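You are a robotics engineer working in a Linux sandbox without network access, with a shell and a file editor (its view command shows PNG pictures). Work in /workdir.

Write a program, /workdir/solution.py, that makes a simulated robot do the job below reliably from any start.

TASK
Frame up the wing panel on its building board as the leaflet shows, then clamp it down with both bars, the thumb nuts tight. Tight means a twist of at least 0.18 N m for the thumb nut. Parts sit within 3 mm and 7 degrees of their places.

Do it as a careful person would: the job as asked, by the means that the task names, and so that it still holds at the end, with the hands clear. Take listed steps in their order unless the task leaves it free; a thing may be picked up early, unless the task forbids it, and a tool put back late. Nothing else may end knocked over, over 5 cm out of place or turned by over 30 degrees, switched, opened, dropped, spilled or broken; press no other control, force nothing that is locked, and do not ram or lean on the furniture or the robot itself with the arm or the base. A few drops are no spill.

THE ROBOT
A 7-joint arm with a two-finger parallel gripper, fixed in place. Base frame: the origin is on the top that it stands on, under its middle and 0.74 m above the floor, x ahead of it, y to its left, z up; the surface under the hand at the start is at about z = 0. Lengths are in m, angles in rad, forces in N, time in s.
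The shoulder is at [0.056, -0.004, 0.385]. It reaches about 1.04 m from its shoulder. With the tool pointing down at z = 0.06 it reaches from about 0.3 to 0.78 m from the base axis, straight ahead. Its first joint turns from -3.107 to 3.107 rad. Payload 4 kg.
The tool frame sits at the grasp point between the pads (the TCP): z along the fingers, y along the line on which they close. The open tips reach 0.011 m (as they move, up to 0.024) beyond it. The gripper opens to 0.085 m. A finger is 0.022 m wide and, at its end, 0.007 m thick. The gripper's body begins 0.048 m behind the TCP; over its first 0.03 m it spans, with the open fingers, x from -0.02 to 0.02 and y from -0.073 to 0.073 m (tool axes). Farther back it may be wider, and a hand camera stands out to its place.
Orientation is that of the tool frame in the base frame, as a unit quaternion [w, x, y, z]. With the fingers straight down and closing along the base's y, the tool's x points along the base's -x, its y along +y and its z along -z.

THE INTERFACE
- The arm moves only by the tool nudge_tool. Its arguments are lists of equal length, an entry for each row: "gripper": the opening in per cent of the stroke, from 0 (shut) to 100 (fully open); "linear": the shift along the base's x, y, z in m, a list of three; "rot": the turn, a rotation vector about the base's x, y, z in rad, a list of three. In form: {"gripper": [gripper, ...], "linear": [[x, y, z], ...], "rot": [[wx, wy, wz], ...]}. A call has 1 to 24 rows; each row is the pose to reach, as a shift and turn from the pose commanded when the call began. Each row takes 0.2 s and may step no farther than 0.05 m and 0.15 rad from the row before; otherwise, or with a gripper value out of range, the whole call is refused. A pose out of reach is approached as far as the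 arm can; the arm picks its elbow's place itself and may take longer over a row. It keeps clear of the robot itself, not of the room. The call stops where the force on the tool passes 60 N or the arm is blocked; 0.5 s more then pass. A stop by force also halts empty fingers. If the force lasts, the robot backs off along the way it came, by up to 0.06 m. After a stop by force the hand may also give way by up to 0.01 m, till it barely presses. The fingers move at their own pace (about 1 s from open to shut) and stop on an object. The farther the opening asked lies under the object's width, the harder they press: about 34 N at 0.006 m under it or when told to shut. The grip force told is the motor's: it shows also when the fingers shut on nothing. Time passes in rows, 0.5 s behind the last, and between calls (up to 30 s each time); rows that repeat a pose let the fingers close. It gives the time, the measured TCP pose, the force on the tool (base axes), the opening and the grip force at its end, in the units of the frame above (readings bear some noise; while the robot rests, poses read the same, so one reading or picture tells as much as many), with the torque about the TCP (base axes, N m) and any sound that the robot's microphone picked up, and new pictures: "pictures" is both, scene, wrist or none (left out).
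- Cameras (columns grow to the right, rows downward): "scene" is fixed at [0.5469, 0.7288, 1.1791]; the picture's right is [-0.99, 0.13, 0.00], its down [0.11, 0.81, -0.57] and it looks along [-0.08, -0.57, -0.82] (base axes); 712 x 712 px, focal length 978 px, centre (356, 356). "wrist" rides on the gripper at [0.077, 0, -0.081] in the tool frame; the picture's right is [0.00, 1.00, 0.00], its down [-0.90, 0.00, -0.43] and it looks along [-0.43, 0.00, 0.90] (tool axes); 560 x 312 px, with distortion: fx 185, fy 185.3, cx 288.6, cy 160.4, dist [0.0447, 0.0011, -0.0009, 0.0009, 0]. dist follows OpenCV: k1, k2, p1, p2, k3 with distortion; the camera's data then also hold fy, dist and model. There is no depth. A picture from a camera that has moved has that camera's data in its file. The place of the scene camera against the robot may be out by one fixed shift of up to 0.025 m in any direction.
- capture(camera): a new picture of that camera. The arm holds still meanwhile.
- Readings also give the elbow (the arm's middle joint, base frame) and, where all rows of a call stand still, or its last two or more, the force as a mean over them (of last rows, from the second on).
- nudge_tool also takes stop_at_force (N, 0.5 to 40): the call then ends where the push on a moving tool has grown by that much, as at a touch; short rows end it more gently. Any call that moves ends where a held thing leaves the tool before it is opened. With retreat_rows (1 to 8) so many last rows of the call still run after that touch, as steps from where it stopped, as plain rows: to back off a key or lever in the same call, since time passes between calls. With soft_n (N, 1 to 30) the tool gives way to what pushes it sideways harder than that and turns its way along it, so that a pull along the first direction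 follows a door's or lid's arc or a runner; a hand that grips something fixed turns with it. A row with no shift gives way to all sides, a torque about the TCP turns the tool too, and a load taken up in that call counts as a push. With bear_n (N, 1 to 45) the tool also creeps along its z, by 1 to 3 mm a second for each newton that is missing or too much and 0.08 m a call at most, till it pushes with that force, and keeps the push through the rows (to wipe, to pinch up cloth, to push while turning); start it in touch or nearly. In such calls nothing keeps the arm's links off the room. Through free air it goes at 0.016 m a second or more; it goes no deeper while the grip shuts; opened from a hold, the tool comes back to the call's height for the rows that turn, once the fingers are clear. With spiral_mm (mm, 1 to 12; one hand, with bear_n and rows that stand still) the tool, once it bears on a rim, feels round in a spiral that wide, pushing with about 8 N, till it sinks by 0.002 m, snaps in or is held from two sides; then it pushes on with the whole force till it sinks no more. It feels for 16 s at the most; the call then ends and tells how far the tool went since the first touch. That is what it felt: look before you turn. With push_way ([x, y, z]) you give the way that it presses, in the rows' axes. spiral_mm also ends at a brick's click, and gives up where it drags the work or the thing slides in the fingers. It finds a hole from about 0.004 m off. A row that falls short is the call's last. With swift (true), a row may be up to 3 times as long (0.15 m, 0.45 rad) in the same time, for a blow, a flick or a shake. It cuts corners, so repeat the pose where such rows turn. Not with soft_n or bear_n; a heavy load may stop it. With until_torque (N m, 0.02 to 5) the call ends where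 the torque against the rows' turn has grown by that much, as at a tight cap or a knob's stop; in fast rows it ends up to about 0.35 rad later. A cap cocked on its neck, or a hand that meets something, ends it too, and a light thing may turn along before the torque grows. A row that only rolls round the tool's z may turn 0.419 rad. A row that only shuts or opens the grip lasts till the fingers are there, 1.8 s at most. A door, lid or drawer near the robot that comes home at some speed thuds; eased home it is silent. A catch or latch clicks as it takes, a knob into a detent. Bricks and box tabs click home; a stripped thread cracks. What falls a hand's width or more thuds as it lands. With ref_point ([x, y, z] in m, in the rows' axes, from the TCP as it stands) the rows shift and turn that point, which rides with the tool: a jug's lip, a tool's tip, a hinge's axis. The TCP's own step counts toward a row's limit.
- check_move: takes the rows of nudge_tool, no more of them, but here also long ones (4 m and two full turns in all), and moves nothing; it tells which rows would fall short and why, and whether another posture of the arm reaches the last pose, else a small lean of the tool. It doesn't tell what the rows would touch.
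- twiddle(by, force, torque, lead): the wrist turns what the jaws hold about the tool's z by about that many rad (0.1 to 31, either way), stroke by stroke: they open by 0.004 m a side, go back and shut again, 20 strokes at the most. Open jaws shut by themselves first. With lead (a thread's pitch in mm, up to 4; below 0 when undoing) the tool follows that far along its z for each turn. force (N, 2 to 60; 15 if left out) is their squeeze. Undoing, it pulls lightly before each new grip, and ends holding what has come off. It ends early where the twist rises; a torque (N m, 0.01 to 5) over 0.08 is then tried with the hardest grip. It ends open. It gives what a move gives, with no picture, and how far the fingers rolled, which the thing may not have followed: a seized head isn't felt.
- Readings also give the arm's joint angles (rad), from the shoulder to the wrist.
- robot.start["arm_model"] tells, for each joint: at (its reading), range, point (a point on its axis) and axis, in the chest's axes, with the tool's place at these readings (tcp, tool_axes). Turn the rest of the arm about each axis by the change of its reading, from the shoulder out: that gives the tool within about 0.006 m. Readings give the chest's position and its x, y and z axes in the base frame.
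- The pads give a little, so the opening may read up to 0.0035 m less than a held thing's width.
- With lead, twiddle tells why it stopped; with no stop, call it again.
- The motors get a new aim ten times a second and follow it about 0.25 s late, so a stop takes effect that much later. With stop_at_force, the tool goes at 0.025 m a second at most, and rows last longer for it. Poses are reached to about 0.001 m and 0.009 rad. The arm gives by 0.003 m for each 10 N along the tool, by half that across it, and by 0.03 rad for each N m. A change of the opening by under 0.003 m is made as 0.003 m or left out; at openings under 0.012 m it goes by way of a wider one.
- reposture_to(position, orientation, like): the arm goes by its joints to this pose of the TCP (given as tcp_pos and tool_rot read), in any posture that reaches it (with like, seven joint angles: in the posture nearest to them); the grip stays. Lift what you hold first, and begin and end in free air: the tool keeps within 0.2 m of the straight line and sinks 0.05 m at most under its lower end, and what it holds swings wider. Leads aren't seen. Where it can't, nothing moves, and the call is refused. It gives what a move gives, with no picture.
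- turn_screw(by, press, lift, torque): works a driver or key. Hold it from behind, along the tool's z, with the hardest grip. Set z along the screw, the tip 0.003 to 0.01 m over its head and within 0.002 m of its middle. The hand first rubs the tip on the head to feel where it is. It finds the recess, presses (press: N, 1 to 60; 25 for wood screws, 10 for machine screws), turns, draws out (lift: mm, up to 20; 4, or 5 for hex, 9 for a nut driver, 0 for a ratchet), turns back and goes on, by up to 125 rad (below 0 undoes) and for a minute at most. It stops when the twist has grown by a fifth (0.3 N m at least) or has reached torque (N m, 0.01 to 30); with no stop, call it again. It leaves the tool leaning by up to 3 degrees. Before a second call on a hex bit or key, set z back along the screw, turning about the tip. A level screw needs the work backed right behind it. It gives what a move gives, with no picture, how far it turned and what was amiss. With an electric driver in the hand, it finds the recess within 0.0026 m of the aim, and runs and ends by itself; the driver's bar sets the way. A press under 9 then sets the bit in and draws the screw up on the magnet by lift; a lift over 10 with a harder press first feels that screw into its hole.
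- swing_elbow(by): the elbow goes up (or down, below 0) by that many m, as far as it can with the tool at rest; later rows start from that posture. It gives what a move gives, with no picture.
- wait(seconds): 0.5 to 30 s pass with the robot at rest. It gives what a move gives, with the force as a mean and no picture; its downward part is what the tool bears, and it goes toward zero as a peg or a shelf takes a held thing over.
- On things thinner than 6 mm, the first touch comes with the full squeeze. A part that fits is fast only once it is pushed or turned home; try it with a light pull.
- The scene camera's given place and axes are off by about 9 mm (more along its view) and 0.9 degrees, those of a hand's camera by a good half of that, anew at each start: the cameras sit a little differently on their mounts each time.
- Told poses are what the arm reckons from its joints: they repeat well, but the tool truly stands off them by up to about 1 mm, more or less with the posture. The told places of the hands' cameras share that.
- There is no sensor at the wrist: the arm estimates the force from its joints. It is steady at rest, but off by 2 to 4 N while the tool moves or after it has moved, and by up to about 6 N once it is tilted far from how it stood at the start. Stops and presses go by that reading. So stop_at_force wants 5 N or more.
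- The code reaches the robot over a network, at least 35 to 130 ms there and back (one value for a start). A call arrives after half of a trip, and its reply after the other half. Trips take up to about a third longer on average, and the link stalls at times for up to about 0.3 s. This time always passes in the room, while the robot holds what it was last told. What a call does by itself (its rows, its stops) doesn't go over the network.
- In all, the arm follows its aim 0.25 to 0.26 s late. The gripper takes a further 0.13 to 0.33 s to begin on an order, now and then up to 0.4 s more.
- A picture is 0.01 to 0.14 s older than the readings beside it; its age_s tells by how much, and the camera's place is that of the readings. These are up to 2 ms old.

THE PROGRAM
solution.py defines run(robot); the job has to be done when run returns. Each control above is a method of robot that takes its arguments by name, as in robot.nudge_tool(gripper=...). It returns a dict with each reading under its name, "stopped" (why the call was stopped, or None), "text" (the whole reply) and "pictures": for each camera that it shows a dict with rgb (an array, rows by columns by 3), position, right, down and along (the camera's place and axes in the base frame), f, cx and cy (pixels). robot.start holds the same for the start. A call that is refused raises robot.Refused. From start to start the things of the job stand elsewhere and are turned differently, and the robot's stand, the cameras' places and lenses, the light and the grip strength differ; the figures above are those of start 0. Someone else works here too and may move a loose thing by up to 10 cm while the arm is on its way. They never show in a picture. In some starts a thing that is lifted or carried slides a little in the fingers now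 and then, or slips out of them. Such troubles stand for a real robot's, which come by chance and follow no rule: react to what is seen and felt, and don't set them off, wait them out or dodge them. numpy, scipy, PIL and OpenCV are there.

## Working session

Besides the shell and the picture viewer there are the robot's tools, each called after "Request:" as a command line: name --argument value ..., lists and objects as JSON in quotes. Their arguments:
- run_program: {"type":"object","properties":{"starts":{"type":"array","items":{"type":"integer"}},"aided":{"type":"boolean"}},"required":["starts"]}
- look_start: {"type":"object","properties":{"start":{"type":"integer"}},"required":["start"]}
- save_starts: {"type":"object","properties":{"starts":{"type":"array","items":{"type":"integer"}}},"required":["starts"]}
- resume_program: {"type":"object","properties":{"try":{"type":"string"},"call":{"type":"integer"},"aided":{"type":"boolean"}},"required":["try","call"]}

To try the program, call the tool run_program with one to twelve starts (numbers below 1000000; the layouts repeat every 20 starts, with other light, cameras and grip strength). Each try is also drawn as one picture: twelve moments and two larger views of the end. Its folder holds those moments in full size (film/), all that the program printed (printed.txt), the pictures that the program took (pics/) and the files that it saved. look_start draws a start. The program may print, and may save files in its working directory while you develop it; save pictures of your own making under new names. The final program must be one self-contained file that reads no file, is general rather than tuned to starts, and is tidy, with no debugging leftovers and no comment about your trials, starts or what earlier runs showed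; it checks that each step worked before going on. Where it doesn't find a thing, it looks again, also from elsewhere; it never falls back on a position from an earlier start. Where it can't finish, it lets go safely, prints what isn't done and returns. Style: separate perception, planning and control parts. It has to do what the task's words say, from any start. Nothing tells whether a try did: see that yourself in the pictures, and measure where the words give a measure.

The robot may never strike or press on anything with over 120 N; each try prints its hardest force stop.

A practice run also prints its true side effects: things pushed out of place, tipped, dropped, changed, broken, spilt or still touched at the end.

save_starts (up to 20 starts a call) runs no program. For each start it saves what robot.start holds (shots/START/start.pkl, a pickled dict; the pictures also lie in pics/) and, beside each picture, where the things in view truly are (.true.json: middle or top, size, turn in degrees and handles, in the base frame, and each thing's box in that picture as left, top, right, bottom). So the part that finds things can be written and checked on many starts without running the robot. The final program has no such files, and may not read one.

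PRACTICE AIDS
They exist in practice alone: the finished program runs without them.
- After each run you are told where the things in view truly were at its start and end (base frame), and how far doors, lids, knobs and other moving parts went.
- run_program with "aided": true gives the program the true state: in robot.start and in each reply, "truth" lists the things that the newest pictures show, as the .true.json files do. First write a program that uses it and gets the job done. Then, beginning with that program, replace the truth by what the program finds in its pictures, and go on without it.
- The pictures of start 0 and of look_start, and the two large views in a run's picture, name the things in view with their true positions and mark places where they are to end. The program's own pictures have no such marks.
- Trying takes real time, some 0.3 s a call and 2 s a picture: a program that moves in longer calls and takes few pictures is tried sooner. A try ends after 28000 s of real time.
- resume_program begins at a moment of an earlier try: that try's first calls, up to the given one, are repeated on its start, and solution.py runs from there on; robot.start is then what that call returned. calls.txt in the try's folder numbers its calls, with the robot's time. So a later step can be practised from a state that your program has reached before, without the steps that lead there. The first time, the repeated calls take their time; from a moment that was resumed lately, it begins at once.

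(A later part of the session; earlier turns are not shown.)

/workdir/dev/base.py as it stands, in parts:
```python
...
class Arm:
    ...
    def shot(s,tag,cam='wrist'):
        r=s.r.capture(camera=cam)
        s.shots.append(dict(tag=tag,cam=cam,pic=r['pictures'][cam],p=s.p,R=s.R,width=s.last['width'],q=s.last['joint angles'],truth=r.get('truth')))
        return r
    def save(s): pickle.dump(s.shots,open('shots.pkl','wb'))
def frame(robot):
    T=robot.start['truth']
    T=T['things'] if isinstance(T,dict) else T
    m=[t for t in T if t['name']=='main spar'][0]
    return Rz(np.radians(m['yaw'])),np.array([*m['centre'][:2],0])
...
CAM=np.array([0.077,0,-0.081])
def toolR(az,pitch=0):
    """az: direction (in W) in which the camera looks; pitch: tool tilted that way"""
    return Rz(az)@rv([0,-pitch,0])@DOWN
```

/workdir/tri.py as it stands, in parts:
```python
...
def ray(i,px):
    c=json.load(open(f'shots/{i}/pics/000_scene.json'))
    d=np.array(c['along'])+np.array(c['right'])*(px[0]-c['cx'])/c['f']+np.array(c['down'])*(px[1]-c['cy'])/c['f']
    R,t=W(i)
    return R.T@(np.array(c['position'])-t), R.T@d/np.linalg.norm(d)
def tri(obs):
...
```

```bash
cd /workdir && ls -la runs/003_start7 runs/003_start7/* | head -70; head -c 900 runs/003_start7/printed.txt; head -20 runs/003_start7/calls.txt
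```

```text
-rw-r--r-- 1 agent agent     685 Jan  1  1970 runs/003_start7/calls.txt
-rw-r--r-- 1 agent agent 1145403 Jan  1  1970 runs/003_start7/film.png
-rw-r--r-- 1 agent agent    4810 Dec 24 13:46 runs/003_start7/printed.txt
-rw-r--r-- 1 agent agent 8961998 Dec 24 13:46 runs/003_start7/shots.pkl
-rw-r--r-- 1 agent agent    2716 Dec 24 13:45 runs/003_start7/solution.py

runs/003_start7:
total 9904
drwxr-xr-x 4 agent agent    4096 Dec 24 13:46 .
drwxr-xr-x 4 agent agent    4096 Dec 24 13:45 ..
-rw-r--r-- 1 agent agent     685 Jan  1  1970 calls.txt
drwxr-xr-x 2 agent agent    4096 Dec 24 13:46 film
-rw-r--r-- 1 agent agent 1145403 Jan  1  1970 film.png
drwxr-xr-x 2 agent agent    4096 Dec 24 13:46 pics
-rw-r--r-- 1 agent agent    4810 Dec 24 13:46 printed.txt
-rw-r--r-- 1 agent agent 8961998 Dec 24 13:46 shots.pkl
-rw-r--r-- 1 agent agent    2716 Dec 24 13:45 solution.py

runs/003_start7/film:
total 2520
drwxr-xr-x 2 agent agent   4096 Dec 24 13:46 .
drwxr-xr-x 4 agent agent   4096 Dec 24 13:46 ..
-rw-r--r-- 1 agent agent 214852 Jan  1  1970 00_0s.png
-rw-r--r-- 1 agent agent 213707 Jan  1  1970 01_6s.png
-rw-r--r-- 1 agent agent 213707 Jan  1  1970 02_6s.png
-rw-r--r-- 1 agent agent 212269 Jan  1  1970 03_11s.png
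-rw-r--r-- 1 agent agent 212269 Jan  1  1970 04_11s.png
-rw-r--r-- 1 agent agent 212260 Jan  1  1970 05_16s.png
-rw-r--r-- 1 agent agent 212260 Jan  1  1970 06_16s.png
-rw-r--r-- 1 agent agent 210689 Jan  1  1970 07_22s.png
-rw-r--r-- 1 agent agent 210689 Jan  1  1970 08_22s.png
-rw-r--r-- 1 agent agent 211418 Jan  1  1970 09_28s.png
-rw-r--r-- 1 agent agent 211418 Jan  1  1970 10_28s.png
-rw-r--r-- 1 agent agent 213207 Jan  1  1970 11_28s.png

runs/003_start7/pics:
total 5392
drwxr-xr-x 2 agent agent   4096 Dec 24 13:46 .
drwxr-xr-x 4 agent agent   4096 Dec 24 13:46 ..
-rw-r--r-- 1 agent agent    197 Jan  1  1970 000_scene.json
-rw-r--r-- 1 agent agent 842927 Jan  1  1970 000_scene.png
-rw-r--r-- 1 agent agent    273 Jan  1  1970 000_wrist.json
-rw-r--r-- 1 agent agent 268181 Jan  1  1970 000_wrist.png
-rw-r--r-- 1 agent agent    270 Jan  1  1970 003_wrist.json
-rw-r--r-- 1 agent agent 258766 Jan  1  1970 003_wrist.png
-rw-r--r-- 1 agent agent    271 Jan  1  1970 006_wrist.json
-rw-r--r-- 1 agent agent 249892 Jan  1  1970 006_wrist.png
-rw-r--r-- 1 agent agent    273 Jan  1  1970 008_wrist.json
-rw-r--r-- 1 agent agent 239657 Jan  1  1970 008_wrist.png
-rw-r--r-- 1 agent agent    270 Jan  1  1970 010_wrist.json
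-rw-r--r-- 1 agent agent 252010 Jan  1  1970 010_wrist.png
-rw-r--r-- 1 agent agent    274 Jan  1  1970 012_wrist.json
-rw-r--r-- 1 agent agent 259719 Jan  1  1970 012_wrist.png
-rw-r--r-- 1 agent agent    275 Jan  1  1970 015_wrist.json
-rw-r--r-- 1 agent agent 256402 Jan  1  1970 015_wrist.png
-rw-r--r-- 1 agent agent    274 Jan  1  1970 017_wrist.json
-rw-r--r-- 1 agent agent 243812 Jan  1  1970 017_wrist.png
-rw-r--r-- 1 agent agent    275 Jan  1  1970 019_wrist.json
-rw-r--r-- 1 agent agent 243723 Jan  1  1970 019_wrist.png
-rw-r--r-- 1 agent agent    273 Jan  1  1970 021_wrist.json
-rw-r--r-- 1 agent agent 258967 Jan  1  1970 021_wrist.png
-rw-r--r-- 1 agent agent    273 Jan  1  1970 024_wrist.json
-rw-r--r-- 1 agent agent 269226 Jan  1  1970 024_wrist.png
-rw-r--r-- 1 agent agent    274 Jan  1  1970 026_wrist.json
-rw-r--r-- 1 agent agent 265241 Jan  1  1970 026_wrist.png
-rw-r--r-- 1 agent agent    273 Jan  1  1970 028_wrist.json
-rw-r--r-- 1 agent agent 249417 Jan  1  1970 028_wrist.png
-rw-r--r-- 1 agent agent    272 Jan  1  1970 030_wrist.json
-rw-r--r-- 1 agent agent 243783 Jan  1  1970 030_wrist.png
-rw-r--r-- 1 agent agent    273 Jan  1  1970 033_wrist.json
/workdir/runs/003_start7 ['.link', 'solution.py', 'printed.txt', 'pics'] ['Refused', '__class__', '__delattr__', '__dict__', '__dir__', '__doc__', '__eq__', '__firstlineno__', '__format__', '__ge__', '__getattr__', '__getattribute__', '__getstate__', '__gt__', '__hash__', '__init__', '__init_subclass__', '__le__', '__lt__', '__module__', '__ne__', '__new__', '__reduce__', '__reduce_ex__', '__repr__', '__setattr__', '__sizeof__', '__static_attributes__', '__str__', '__subclasshook__', '__weakref__', '_answer', '_n', 'start']
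[{'name': 'leading edge strip', 'centre': [0.412, 0.19, 0.017], 'size': [0.354, 0.006, 0.01], 'yaw': -90.0, 'tilt': 0, 'foot_top_z': [0.012, 0.023]}, {'name': 'main spar', 'centre': [0.435, 0.174, 0.02], 'size': [0.386, 0.003, 0.016], 'yaw': -90.0, 'tilt': 0, 'foot_top_z': [0.012, 0.028]}, {'name': 'rear spar', 'centre': [0.457, 0.174, 0.018], 'size': [0.386, 0.003, 01 1.6 s nudge_tool
2 2.9 s nudge_tool
3 2.9 s capture
4 5.5 s nudge_tool
5 5.6 s capture
6 7.1 s nudge_tool
7 7.2 s capture
8 8.1 s nudge_tool
9 8.2 s capture
10 9.3 s nudge_tool
11 9.4 s capture
12 10.6 s nudge_tool
13 10.6 s capture
14 11.8 s nudge_tool
15 11.8 s capture
16 13.5 s nudge_tool
17 13.6 s capture
18 15.3 s nudge_tool
19 15.4 s capture
20 16.3 s nudge_tool
```

```bash
cd /workdir && cat > dev/show.py <<'E'
import pickle, sys, cv2, numpy as np
def load(run): return pickle.load(open(f'/workdir/runs/{run}/shots.pkl','rb'))
def sheet(ims,cols,scale,out,crop=None,tags=None):
    o=[]
    for k,im in enumerate(ims):
        if crop: im=im[crop[1]:crop[3],crop[0]:crop[2]]
        im=cv2.resize(im,None,fx=scale,fy=scale,interpolation=cv2.INTER_CUBIC)[...,::-1].copy()
        if tags: cv2.putText(im,tags[k],(4,16),0,0.5,(0,0,255),1)
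        o.append(im)
    while len(o)%cols: o.append(o[0]*0)
    cv2.imwrite(out,np.vstack([np.hstack(o[i:i+cols]) for i in range(0,len(o),cols)]))
E
python3 -c "
import sys; sys.path.insert(0,'dev')
from show import *
S=load('003_start7')
sheet([s['pic']['rgb'] for s in S[:2]],1,2.4,'v/a.png')
sheet([S[i]['pic']['rgb'] for i in (3,5,10,8)],2,3,'v/b.png',crop=(150,40,430,270))
"
```

```text
(no output)
```

View /workdir/v/a.png

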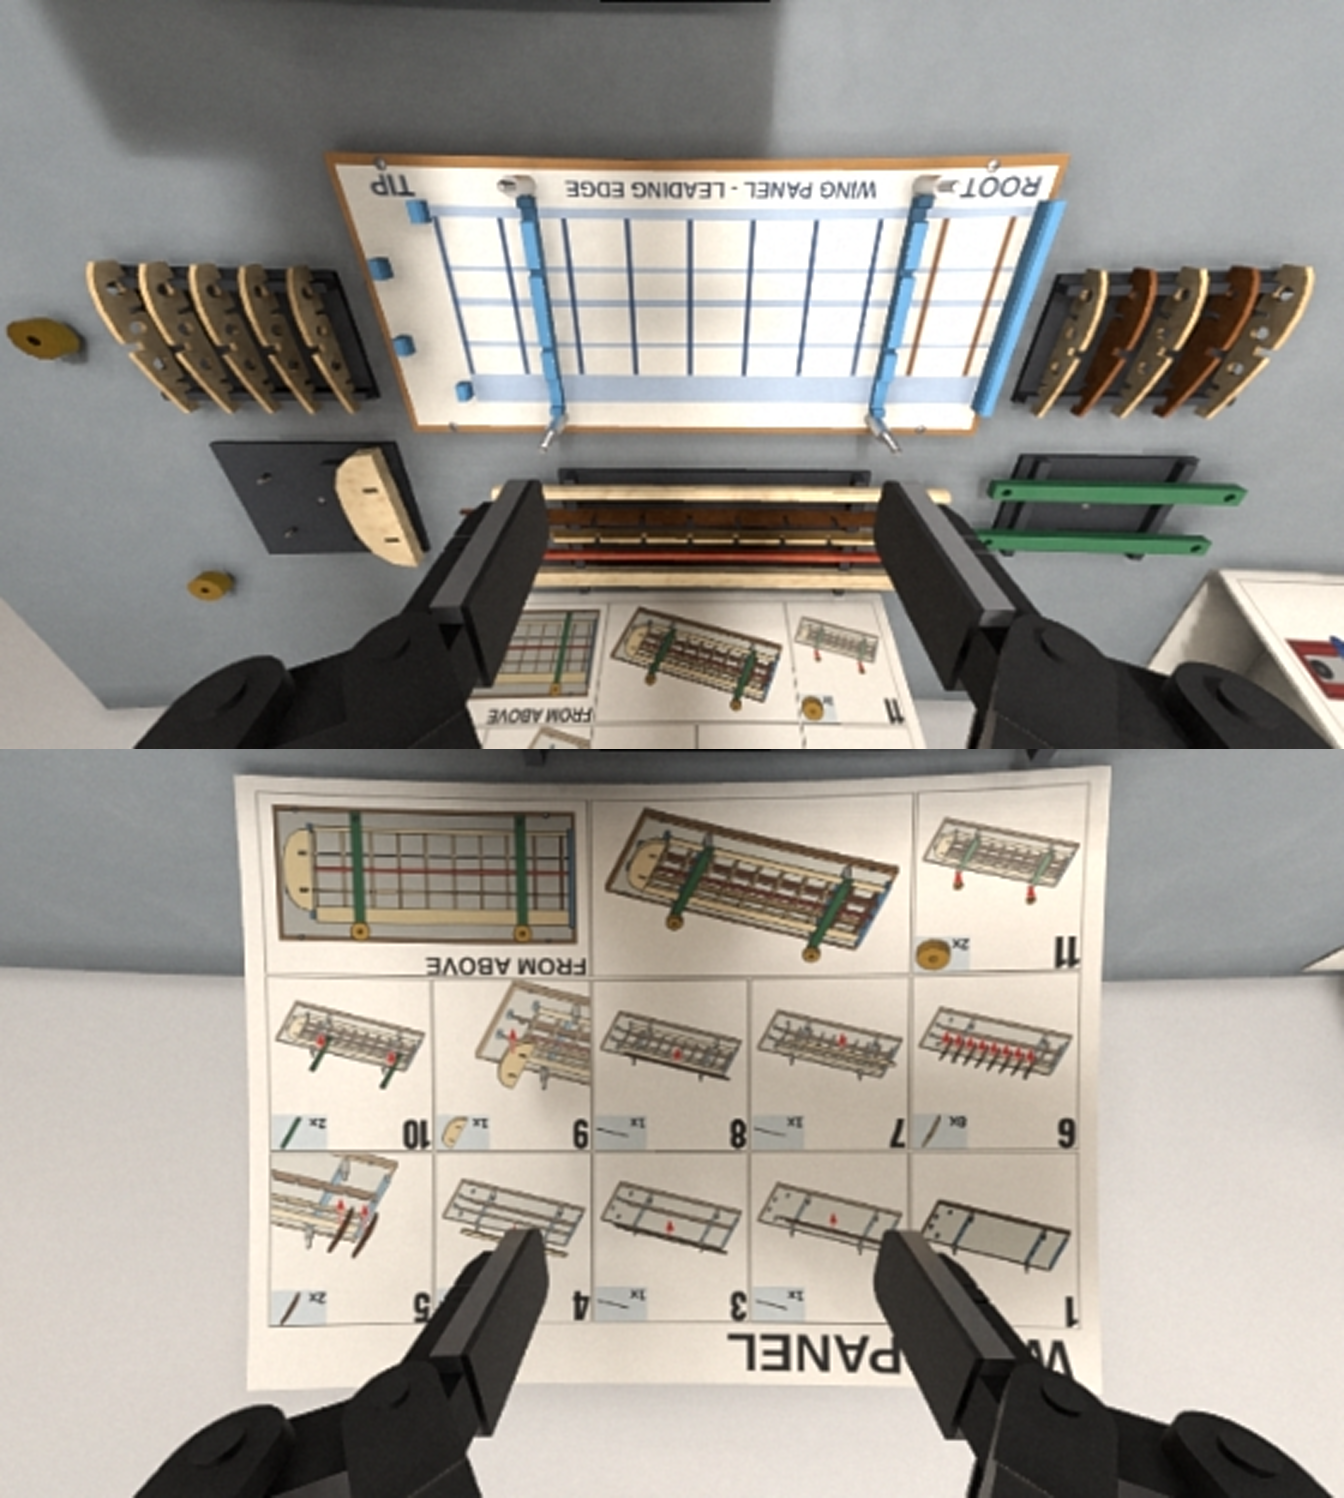

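View /workdir/v/b.png

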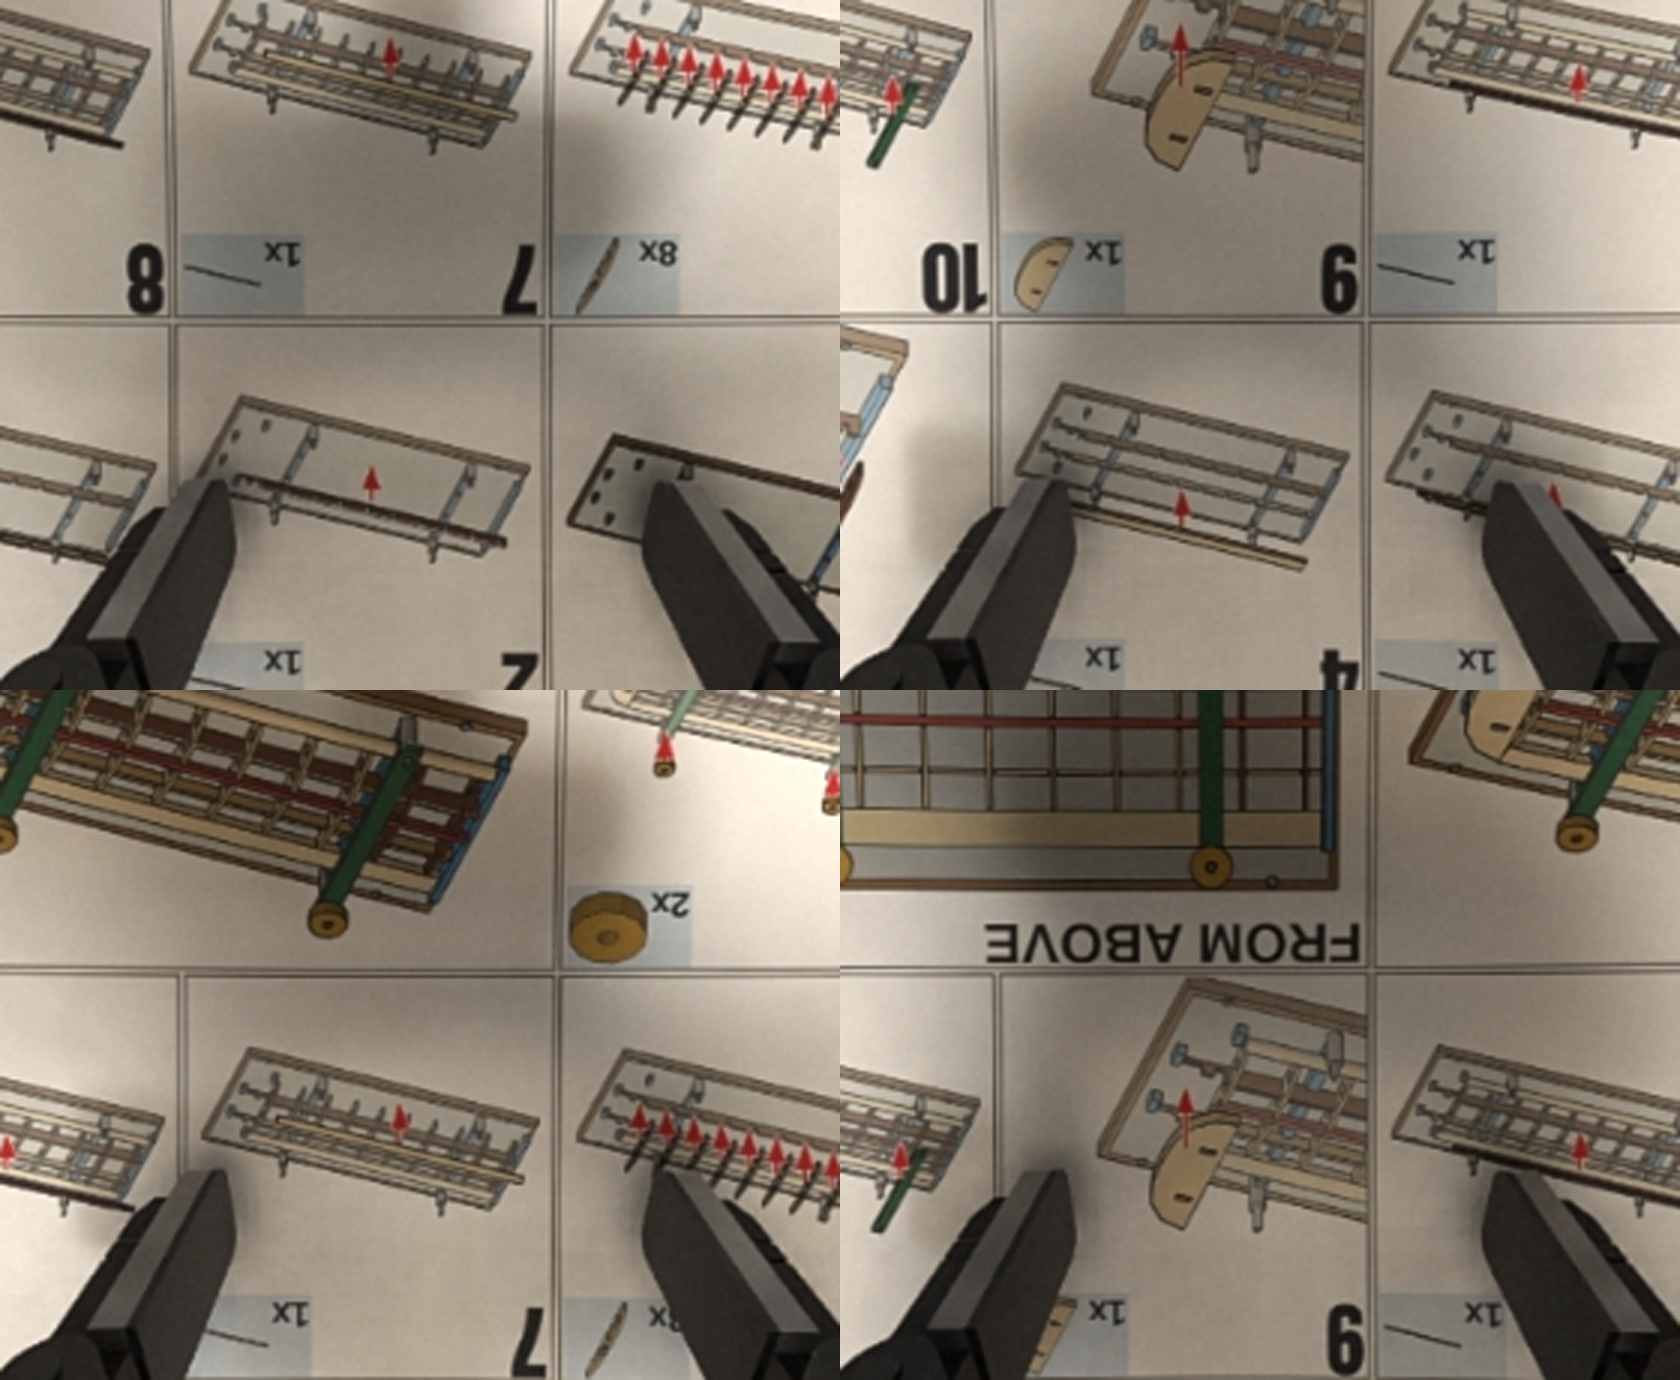

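```bash
cd /workdir && cat > dev/e2.py <<'E'
def run(robot):
    RW,tW=frame(robot); a=Arm(robot)
    def go(p,R,**k): return a.go(RW@np.array(p)+tW,RW@R,**k)
    def cam(c,R,tag):
        go(np.array(c)-R@CAM,R,hold=2); r=a.shot(tag); print(tag,RW.T@(a.p-tW),a.last['joint angles']); return r
    go([0,-0.1,0.25],toolR(np.pi/2))
    D=np.radians
    R=toolR(np.pi/2,D(-25.4))
    for u in (-0.3,-0.15,0,0.15,0.3): cam([u,-0.17,0.2],R,'top_%g'%u)
    for u in (0.3,0.15,0,-0.15,-0.3): cam([u,0.0,0.17],R,'topb_%g'%u)
    R=toolR(np.pi/2)
    for u in (-0.3,-0.15,0,0.15,0.3): cam([u,-0.21,0.17],R,'n_%g'%u)
    go([0.3,-0.15,0.15],toolR(np.pi))
    R=toolR(np.pi)
    for u in (0.38,0.3,0.2,0.1,0,-0.1,-0.2): cam([u,-0.18,0.16],R,'w_%g'%u)
    for u in (-0.2,-0.1,0.2,0.3): cam([u,-0.02,0.14],R,'wb_%g'%u)
    go([0.2,-0.15,0.15],toolR(np.pi/2))
    go([0.2,-0.15,0.15],toolR(0))
    R=toolR(0)
    for u in (0.2,0.1,0,-0.1,-0.2,-0.3,-0.4): cam([u,-0.18,0.16],R,'e_%g'%u)
    for u in (-0.4,-0.3,-0.2,0.1,0.2): cam([u,-0.02,0.14],R,'eb_%g'%u)
    go([0,-0.1,0.2],toolR(np.pi/2))
    a.save()
E
cat dev/base.py dev/e2.py > solution.py
```

```text
(no output)
```

Request:
run_program --starts '[7]' --aided true

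```text
start 7: the program ran to its end; ended at 79 s after 81 calls; force stops 0; side effects: none; picture: runs/004_start7/film.png
truly, at the start (base frame, m): leading edge strip middle [0.412, 0.19, 0.017], turned -90.0 degrees; main spar middle [0.435, 0.174, 0.02], turned -90.0 degrees; rear spar middle [0.457, 0.174, 0.018], turned -90.0 degrees; top stringer middle [0.479, 0.19, 0.016], turned -90.0 degrees; trailing edge strip middle [0.509, 0.19, 0.016], turned -90.0 degrees; root rib middle [0.292, 0.495, 0.018], turned -90.0 degrees; root rib middle [0.292, 0.441, 0.018], turned -90.0 degrees; wing rib middle [0.292, 0.522, 0.018], turned -90.0 degrees; wing rib middle [0.292, 0.468, 0.018], turned -90.0 degrees; wing rib middle [0.292, 0.414, 0.018], turned -90.0 degrees; wing rib middle [0.292, -0.074, 0.018], turned -90.0 degrees; wing rib middle [0.292, -0.101, 0.018], turned -90.0 degrees; wing rib middle [0.292, -0.128, 0.018], turned -90.0 degrees; wing rib middle [0.292, -0.155, 0.018], turned -90.0 degrees; wing rib middle [0.292, -0.182, 0.018], turned -90.0 degrees; wing tip block middle [0.431, -0.083, 0.017], turned -87.0 degrees
truly, at the end (base frame, m): leading edge strip middle [0.412, 0.19, 0.017], turned -90.0 degrees; main spar middle [0.435, 0.174, 0.02], turned -90.0 degrees; rear spar middle [0.457, 0.174, 0.018], turned -90.0 degrees; top stringer middle [0.479, 0.19, 0.016], turned -90.0 degrees; trailing edge strip middle [0.509, 0.19, 0.016], turned -90.0 degrees; root rib middle [0.292, 0.495, 0.018], turned -90.0 degrees; root rib middle [0.292, 0.441, 0.018], turned -90.0 degrees; wing rib middle [0.292, 0.522, 0.018], turned -90.0 degrees; wing rib middle [0.292, 0.468, 0.018], turned -90.0 degrees; wing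 rib middle [0.292, 0.414, 0.018], turned -90.0 degrees; wing rib middle [0.292, -0.074, 0.018], turned -90.0 degrees; wing rib middle [0.292, -0.101, 0.018], turned -90.0 degrees; wing rib middle [0.292, -0.128, 0.018], turned -90.0 degrees; wing rib middle [0.292, -0.155, 0.018], turned -90.0 degrees; wing rib middle [0.292, -0.182, 0.018], turned -90.0 degrees; wing tip block middle [0.431, -0.083, 0.017], turned -87.0 degrees
 0.0343  0.0635] [0.281, 1.285, -0.63, 1.058, 0.365, 1.3, 2.353]
topb_-0.3 [-0.2992  0.0351  0.0637] [0.623, 1.504, -0.628, 0.386, 0.321, 1.623, 2.316]
n_-0.3 [-0.3    -0.1327  0.0894] [0.845, 0.974, -0.436, 1.525, 0.524, 0.766, 1.642]
n_-0.15 [-0.1502 -0.133   0.0892] [0.67, 0.801, -0.374, 2.0, 0.646, 0.454, 1.62]
n_0 [ 0.0002 -0.1337  0.0886] [0.504, 0.695, -0.157, 2.354, 0.826, 0.14, 1.695]
n_0.15 [ 0.1501 -0.1328  0.0885] [0.227, 0.682, 0.182, 2.527, 1.121, -0.127, 1.932]
n_0.3 [ 0.2992 -0.1329  0.0896] [-0.572, 0.682, -0.122, 2.44, 1.363, 0.079, 2.264]
w_0.38 [ 0.2971 -0.148   0.1334] [-1.178, 1.803, -2.037, 2.443, 1.363, 2.051, 3.067]
w_0.3 [ 0.2666 -0.1608  0.1101] [-1.089, 1.843, -1.969, 2.529, 1.398, 2.03, 3.063]
w_0.2 [ 0.2641 -0.1611  0.1097] [-1.08, 1.841, -1.965, 2.532, 1.398, 2.025, 3.047]
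w_0.1 [ 0.2606 -0.1612  0.1087] [-1.087, 1.805, -1.918, 2.536, 1.414, 1.969, 3.056]
w_0 [ 0.2529 -0.1603  0.1076] [-1.129, 1.607, -1.71, 2.527, 1.461, 1.686, 3.068]
w_-0.1 [ 0.2439 -0.159   0.1076] [-1.114, 1.379, -1.508, 2.532, 1.496, 1.384, 3.058]
w_-0.2 [ 0.2318 -0.1571  0.107 ] [-1.063, 1.379, -1.501, 2.525, 1.485, 1.377, 3.018]
wb_-0.2 [-0.2767 -0.0199  0.0592] [0.367, 1.525, -1.403, 1.346, 1.492, 1.415, 3.014]
wb_-0.1 [-0.1769 -0.0206  0.0589] [0.141, 1.506, -1.395, 1.642, 1.52, 1.395, 2.936]
wb_0.2 [ 0.0529 -0.0196  0.0598] [-0.435, 1.457, -1.356, 2.082, 1.581, 1.328, 3.065]
wb_0.3 [ 0.0564 -0.0194  0.0598] [-0.452, 1.513, -1.41, 2.084, 1.604, 1.403, 3.07]
e_0.2 [ 0.2168 -0.1546  0.1343] [-1.044, 1.199, -1.499, 2.529, 1.398, 1.218, 0.129]
e_0.1 [ 0.2158 -0.155   0.1324] [-1.033, 1.203, -1.491, 2.532, 1.408, 1.216, 0.113]
e_0 [ 0.2072 -0.1542  0.1299] [-0.988, 1.227, -1.497, 2.529, 1.408, 1.244, 0.068]
e_-0.1 [ 0.1981 -0.154   0.1283] [-0.944, 1.239, -1.499, 2.534, 1.417, 1.253, 0.017]
e_-0.2 [ 0.1738 -0.1534  0.1243] [-0.84, 1.262, -1.496, 2.529, 1.422, 1.265, -0.084]
e_-0.3 [-0.2232 -0.18    0.0793] [0.412, 1.401, -1.353, 1.85, 1.464, 1.318, -0.653]
e_-0.4 [-0.3219 -0.1803  0.079 ] [0.604, 1.438, -1.354, 1.513, 1.421, 1.363, -0.518]
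eb_-0.4 [-0.3228 -0.0196  0.0591] [0.487, 1.504, -1.344, 1.164, 1.415, 1.389, -0.063]
eb_-0.3 [-0.2236 -0.0204  0.0594] [0.253, 1.47, -1.335, 1.515, 1.457, 1.344, -0.168]
eb_-0.2 [-0.1232 -0.0203  0.0585] [0.023, 1.442, -1.323, 1.78, 1.496, 1.306, -0.208]
eb_0.1 [ 0.1774 -0.0194  0.059 ] [-0.768, 1.391, -1.286, 2.14, 1.566, 1.239, 0.225]
eb_0.2 [ 0.2765 -0.0205  0.0589] [-1.033, 1.382, -1.276, 2.098, 1.548, 1.22, 0.541]
```

```bash
cd /workdir; tail -n 39 runs/004_start7/printed.txt | head -12; python3 -c "
import sys; sys.path.insert(0,'dev')
from show import *
S=load('004_start7')
print([(i,s['tag']) for i,s in enumerate(S)])
for n,I in zip('abcd',[(1,3),(10,14),(12,30),(31,32)]):
    sheet([S[i]['pic']['rgb'] for i in I],1,2.6,f'v/{n}.png',tags=[S[i]['tag'] for i in I],crop=(0,0,560,270))
"
```

```text
top_-0.3 [-0.2997 -0.1356  0.0937] [0.766, 1.101, -0.284, 1.225, -0.11, 1.108, 2.272]
top_-0.15 [-0.1501 -0.1354  0.0942] [0.545, 0.935, -0.271, 1.684, -0.101, 0.876, 2.473]
top_0 [-0.0002 -0.1348  0.0936] [0.265, 0.848, -0.243, 1.977, -0.017, 0.733, 2.691]
top_0.15 [ 0.1502 -0.1351  0.0939] [-0.195, 0.841, -0.361, 2.101, 0.339, 0.716, 2.719]
top_0.3 [ 0.3001 -0.1352  0.0937] [-0.677, 0.894, -0.499, 2.028, 0.658, 0.878, 2.829]
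topb_0.3 [0.2993 0.0348 0.0638] [-0.51, 1.138, -0.527, 1.419, 0.583, 1.211, 2.936]
topb_0.15 [0.1503 0.0347 0.064 ] [-0.276, 1.131, -0.578, 1.487, 0.517, 1.145, 2.681]
topb_0 [-0.0002  0.035   0.0639] [0.0, 1.18, -0.604, 1.361, 0.426, 1.175, 2.496]
topb_-0.15 [-0.1501  0.0343  0.0635] [0.281, 1.285, -0.63, 1.058, 0.365, 1.3, 2.353]
topb_-0.3 [-0.2992  0.0351  0.0637] [0.623, 1.504, -0.628, 0.386, 0.321, 1.623, 2.316]
n_-0.3 [-0.3    -0.1327  0.0894] [0.845, 0.974, -0.436, 1.525, 0.524, 0.766, 1.642]
n_-0.15 [-0.1502 -0.133   0.0892] [0.67, 0.801, -0.374, 2.0, 0.646, 0.454, 1.62]
[(0, 'top_-0.3'), (1, 'top_-0.15'), (2, 'top_0'), (3, 'top_0.15'), (4, 'top_0.3'), (5, 'topb_0.3'), (6, 'topb_0.15'), (7, 'topb_0'), (8, 'topb_-0.15'), (9, 'topb_-0.3'), (10, 'n_-0.3'), (11, 'n_-0.15'), (12, 'n_0'), (13, 'n_0.15'), (14, 'n_0.3'), (15, 'w_0.38'), (16, 'w_0.3'), (17, 'w_0.2'), (18, 'w_0.1'), (19, 'w_0'), (20, 'w_-0.1'), (21, 'w_-0.2'), (22, 'wb_-0.2'), (23, 'wb_-0.1'), (24, 'wb_0.2'), (25, 'wb_0.3'), (26, 'e_0.2'), (27, 'e_0.1'), (28, 'e_0'), (29, 'e_-0.1'), (30, 'e_-0.2'), (31, 'e_-0.3'), (32, 'e_-0.4'), (33, 'eb_-0.4'), (34, 'eb_-0.3'), (35, 'eb_-0.2'), (36, 'eb_0.1'), (37, 'eb_0.2')]
```

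View /workdir/v/a.png

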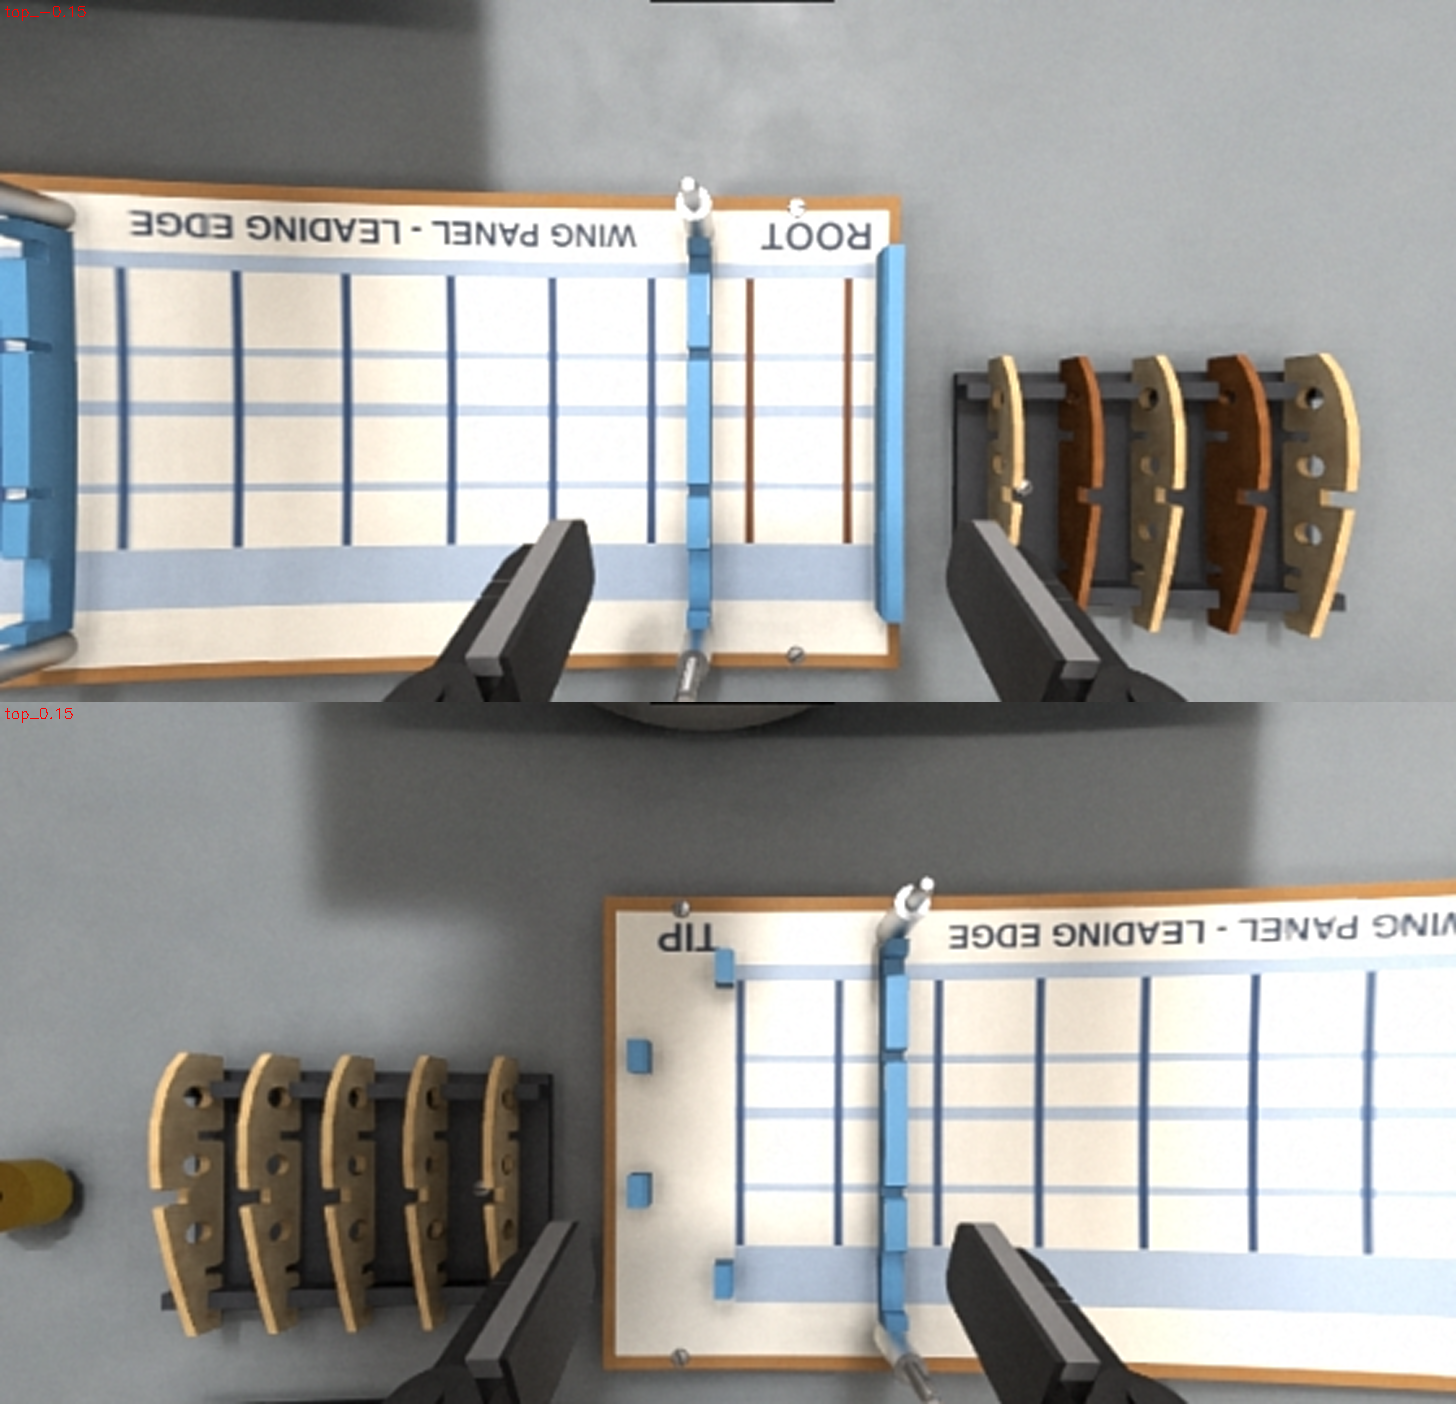

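View /workdir/v/b.png

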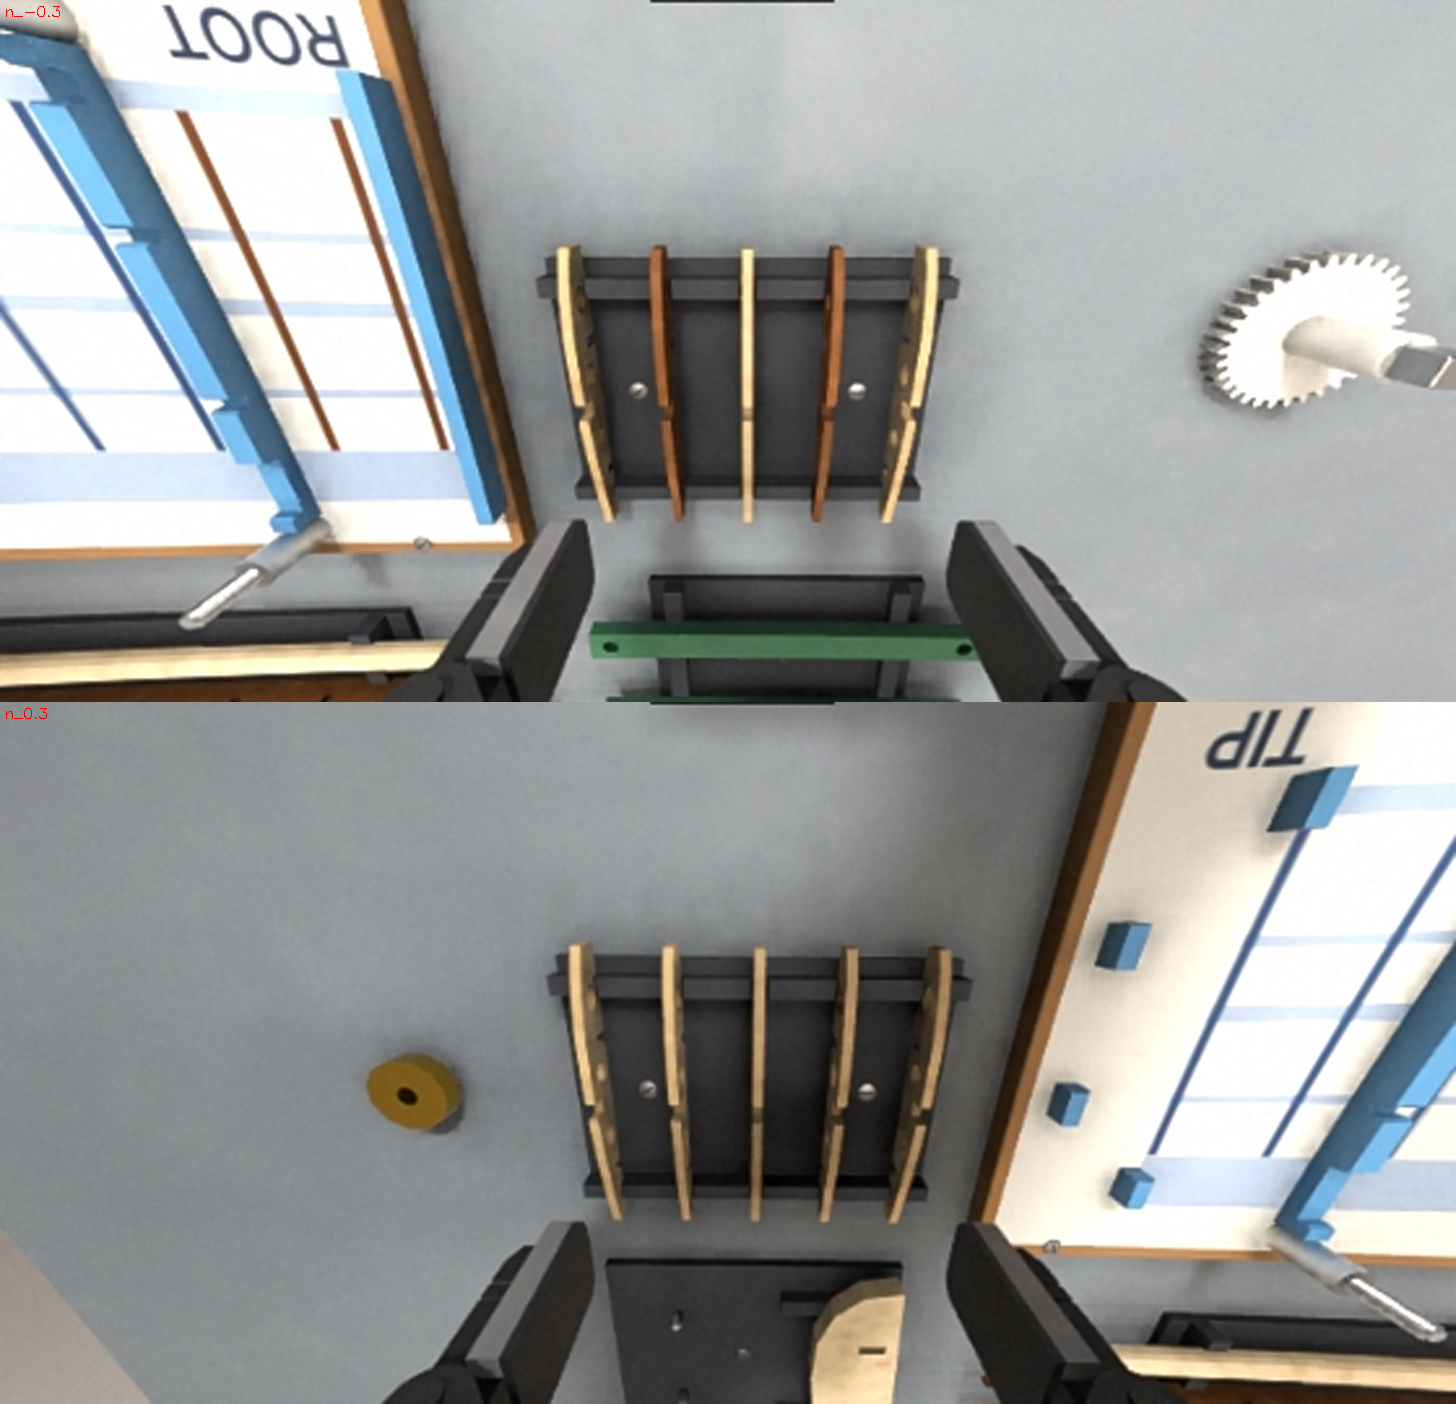

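View /workdir/v/d.png

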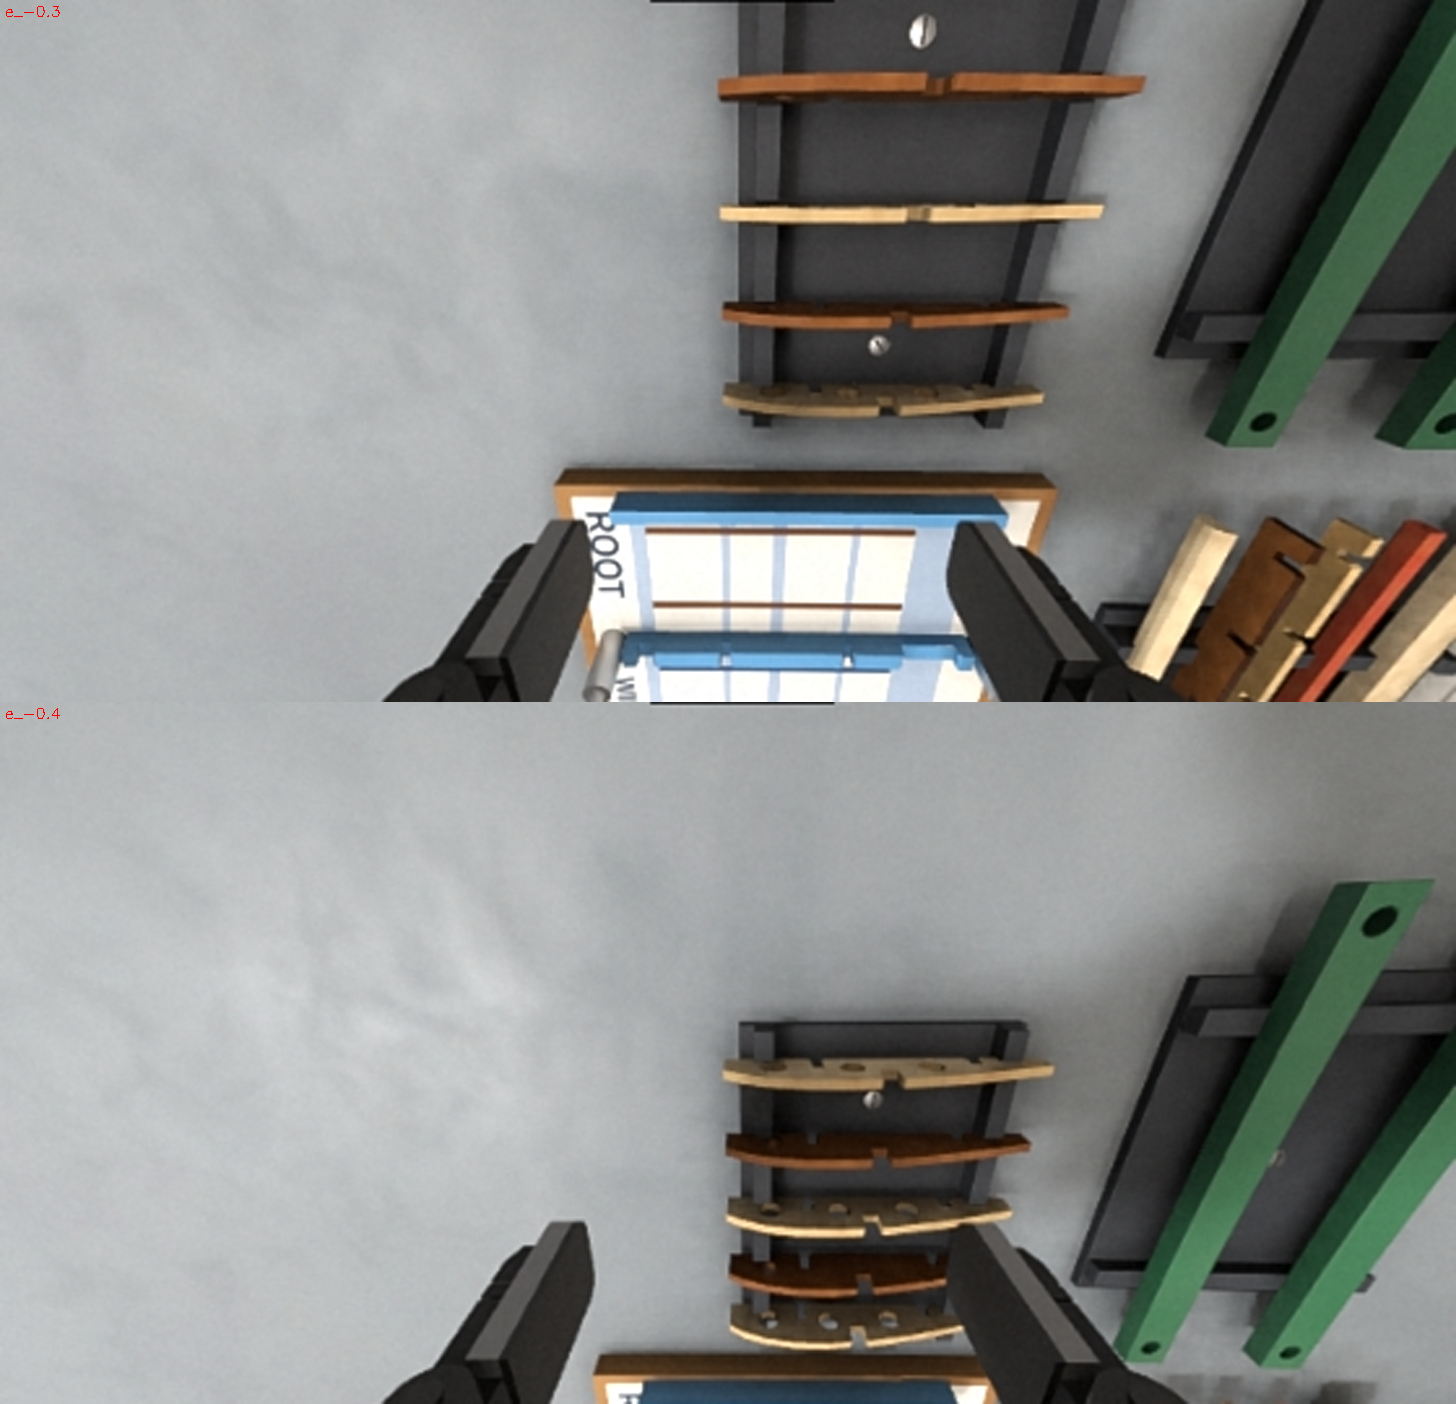

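```bash
cd /workdir && cat > dev/geo.py <<'E'
import numpy as np, cv2, pickle
from scipy.spatial.transform import Rotation as Rot
np.set_printoptions(precision=4,suppress=True,linewidth=170)
def rv(v): return Rot.from_rotvec(v).as_matrix()
def Rz(a): return rv([0,0,a])
def T(R,t):
    M=np.eye(4);M[:3,:3]=R;M[:3,3]=t;return M
def se(x): return T(rv(x[3:6]),x[:3])
def lg(M): return np.r_[M[:3,3],Rot.from_matrix(M[:3,:3]).as_rotvec()]
inv=np.linalg.inv
def camT(pic):
    R=np.array([pic['right'],pic['down'],pic['along']],float).T
    U,_,V=np.linalg.svd(R); return T(U@V,pic['position'])
def proj(pic,Tc,P):
    Q=(np.asarray(P)-Tc[:3,3])@Tc[:3,:3]
    z=np.maximum(Q[...,2],1e-4)
    x=Q[...,0]/z;y=Q[...,1]/z
    k1,k2,p1,p2,k3=pic.get('dist',[0]*5) if 'dist' in pic else [0]*5
    r2=x*x+y*y;g=1+r2*(k1+r2*(k2+r2*k3))
    xd=x*g+2*p1*x*y+p2*(r2+2*x*x);yd=y*g+p1*(r2+2*y*y)+2*p2*x*y
    return np.stack([pic['f']*xd+pic['cx'],pic.get('fy',pic['f'])*yd+pic['cy']],-1)
def ortho(pic,Tc,o,ax,ay,nx,ny,res):
    i,j=np.meshgrid(np.arange(nx),np.arange(ny))
    P=np.array(o)+i[...,None]*res*np.array(ax)+j[...,None]*res*np.array(ay)
    m=proj(pic,Tc,P).astype(np.float32)
    return cv2.remap(pic['rgb'],m[...,0],m[...,1],cv2.INTER_CUBIC)
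def grid(im,x0,y0,res,step=10,sy=-1,sx=1):
    im=im.copy();h,w=im.shape[:2]
    lo,hi=sorted([x0,x0+sx*w*res])
    for k in range(int(np.ceil(lo*1000/step)),int(hi*1000//step)+1):
        i=int(round((k*step/1000-x0)/res*sx)); im[::6,max(0,min(i,w-1))]=(255,0,255); cv2.putText(im,str(k*step),(i+1,12),0,0.38,(255,0,0),1)
    lo,hi=sorted([y0,y0+sy*h*res])
    for k in range(int(np.ceil(lo*1000/step)),int(hi*1000//step)+1):
        j=int(round((k*step/1000-y0)/res*sy)); im[max(0,min(j,h-1)),::6]=(255,0,255); cv2.putText(im,str(k*step),(1,j-1),0,0.38,(255,0,0),1)
    return im
def load(run): return pickle.load(open(f'/workdir/runs/{run}/shots.pkl','rb'))
def save(name,im): cv2.imwrite(f'/workdir/v/{name}.png',im[...,::-1])
E
python3 -c "
import sys; sys.path.insert(0,'dev')
from geo import *
S=load('004_start7')
TW=T(Rz(-np.pi/2),[0.435,0.174,0])
for s in S[:4]: print(lg(inv(T(s['R'],s['p']))@camT(s['pic'])))
o=[]
for i in (1,3):
    s=S[i]; o.append(grid(ortho(s['pic'],inv(TW)@camT(s['pic']),[-0.22,-0.08,0.012],[1,0,0],[0,-1,0],1500,700,0.0003),-0.22,-0.08,0.0003,20))
save('a',np.vstack(o))
"
```

```text
[ 0.0769 -0.0002 -0.082  -0.3468 -0.3482  1.5442]
[ 0.0767 -0.0003 -0.0818 -0.3476 -0.348   1.5425]
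[ 0.0768 -0.0001 -0.0818 -0.3478 -0.3484  1.5441]
[ 0.0768 -0.0003 -0.0816 -0.3476 -0.3479  1.5425]
```

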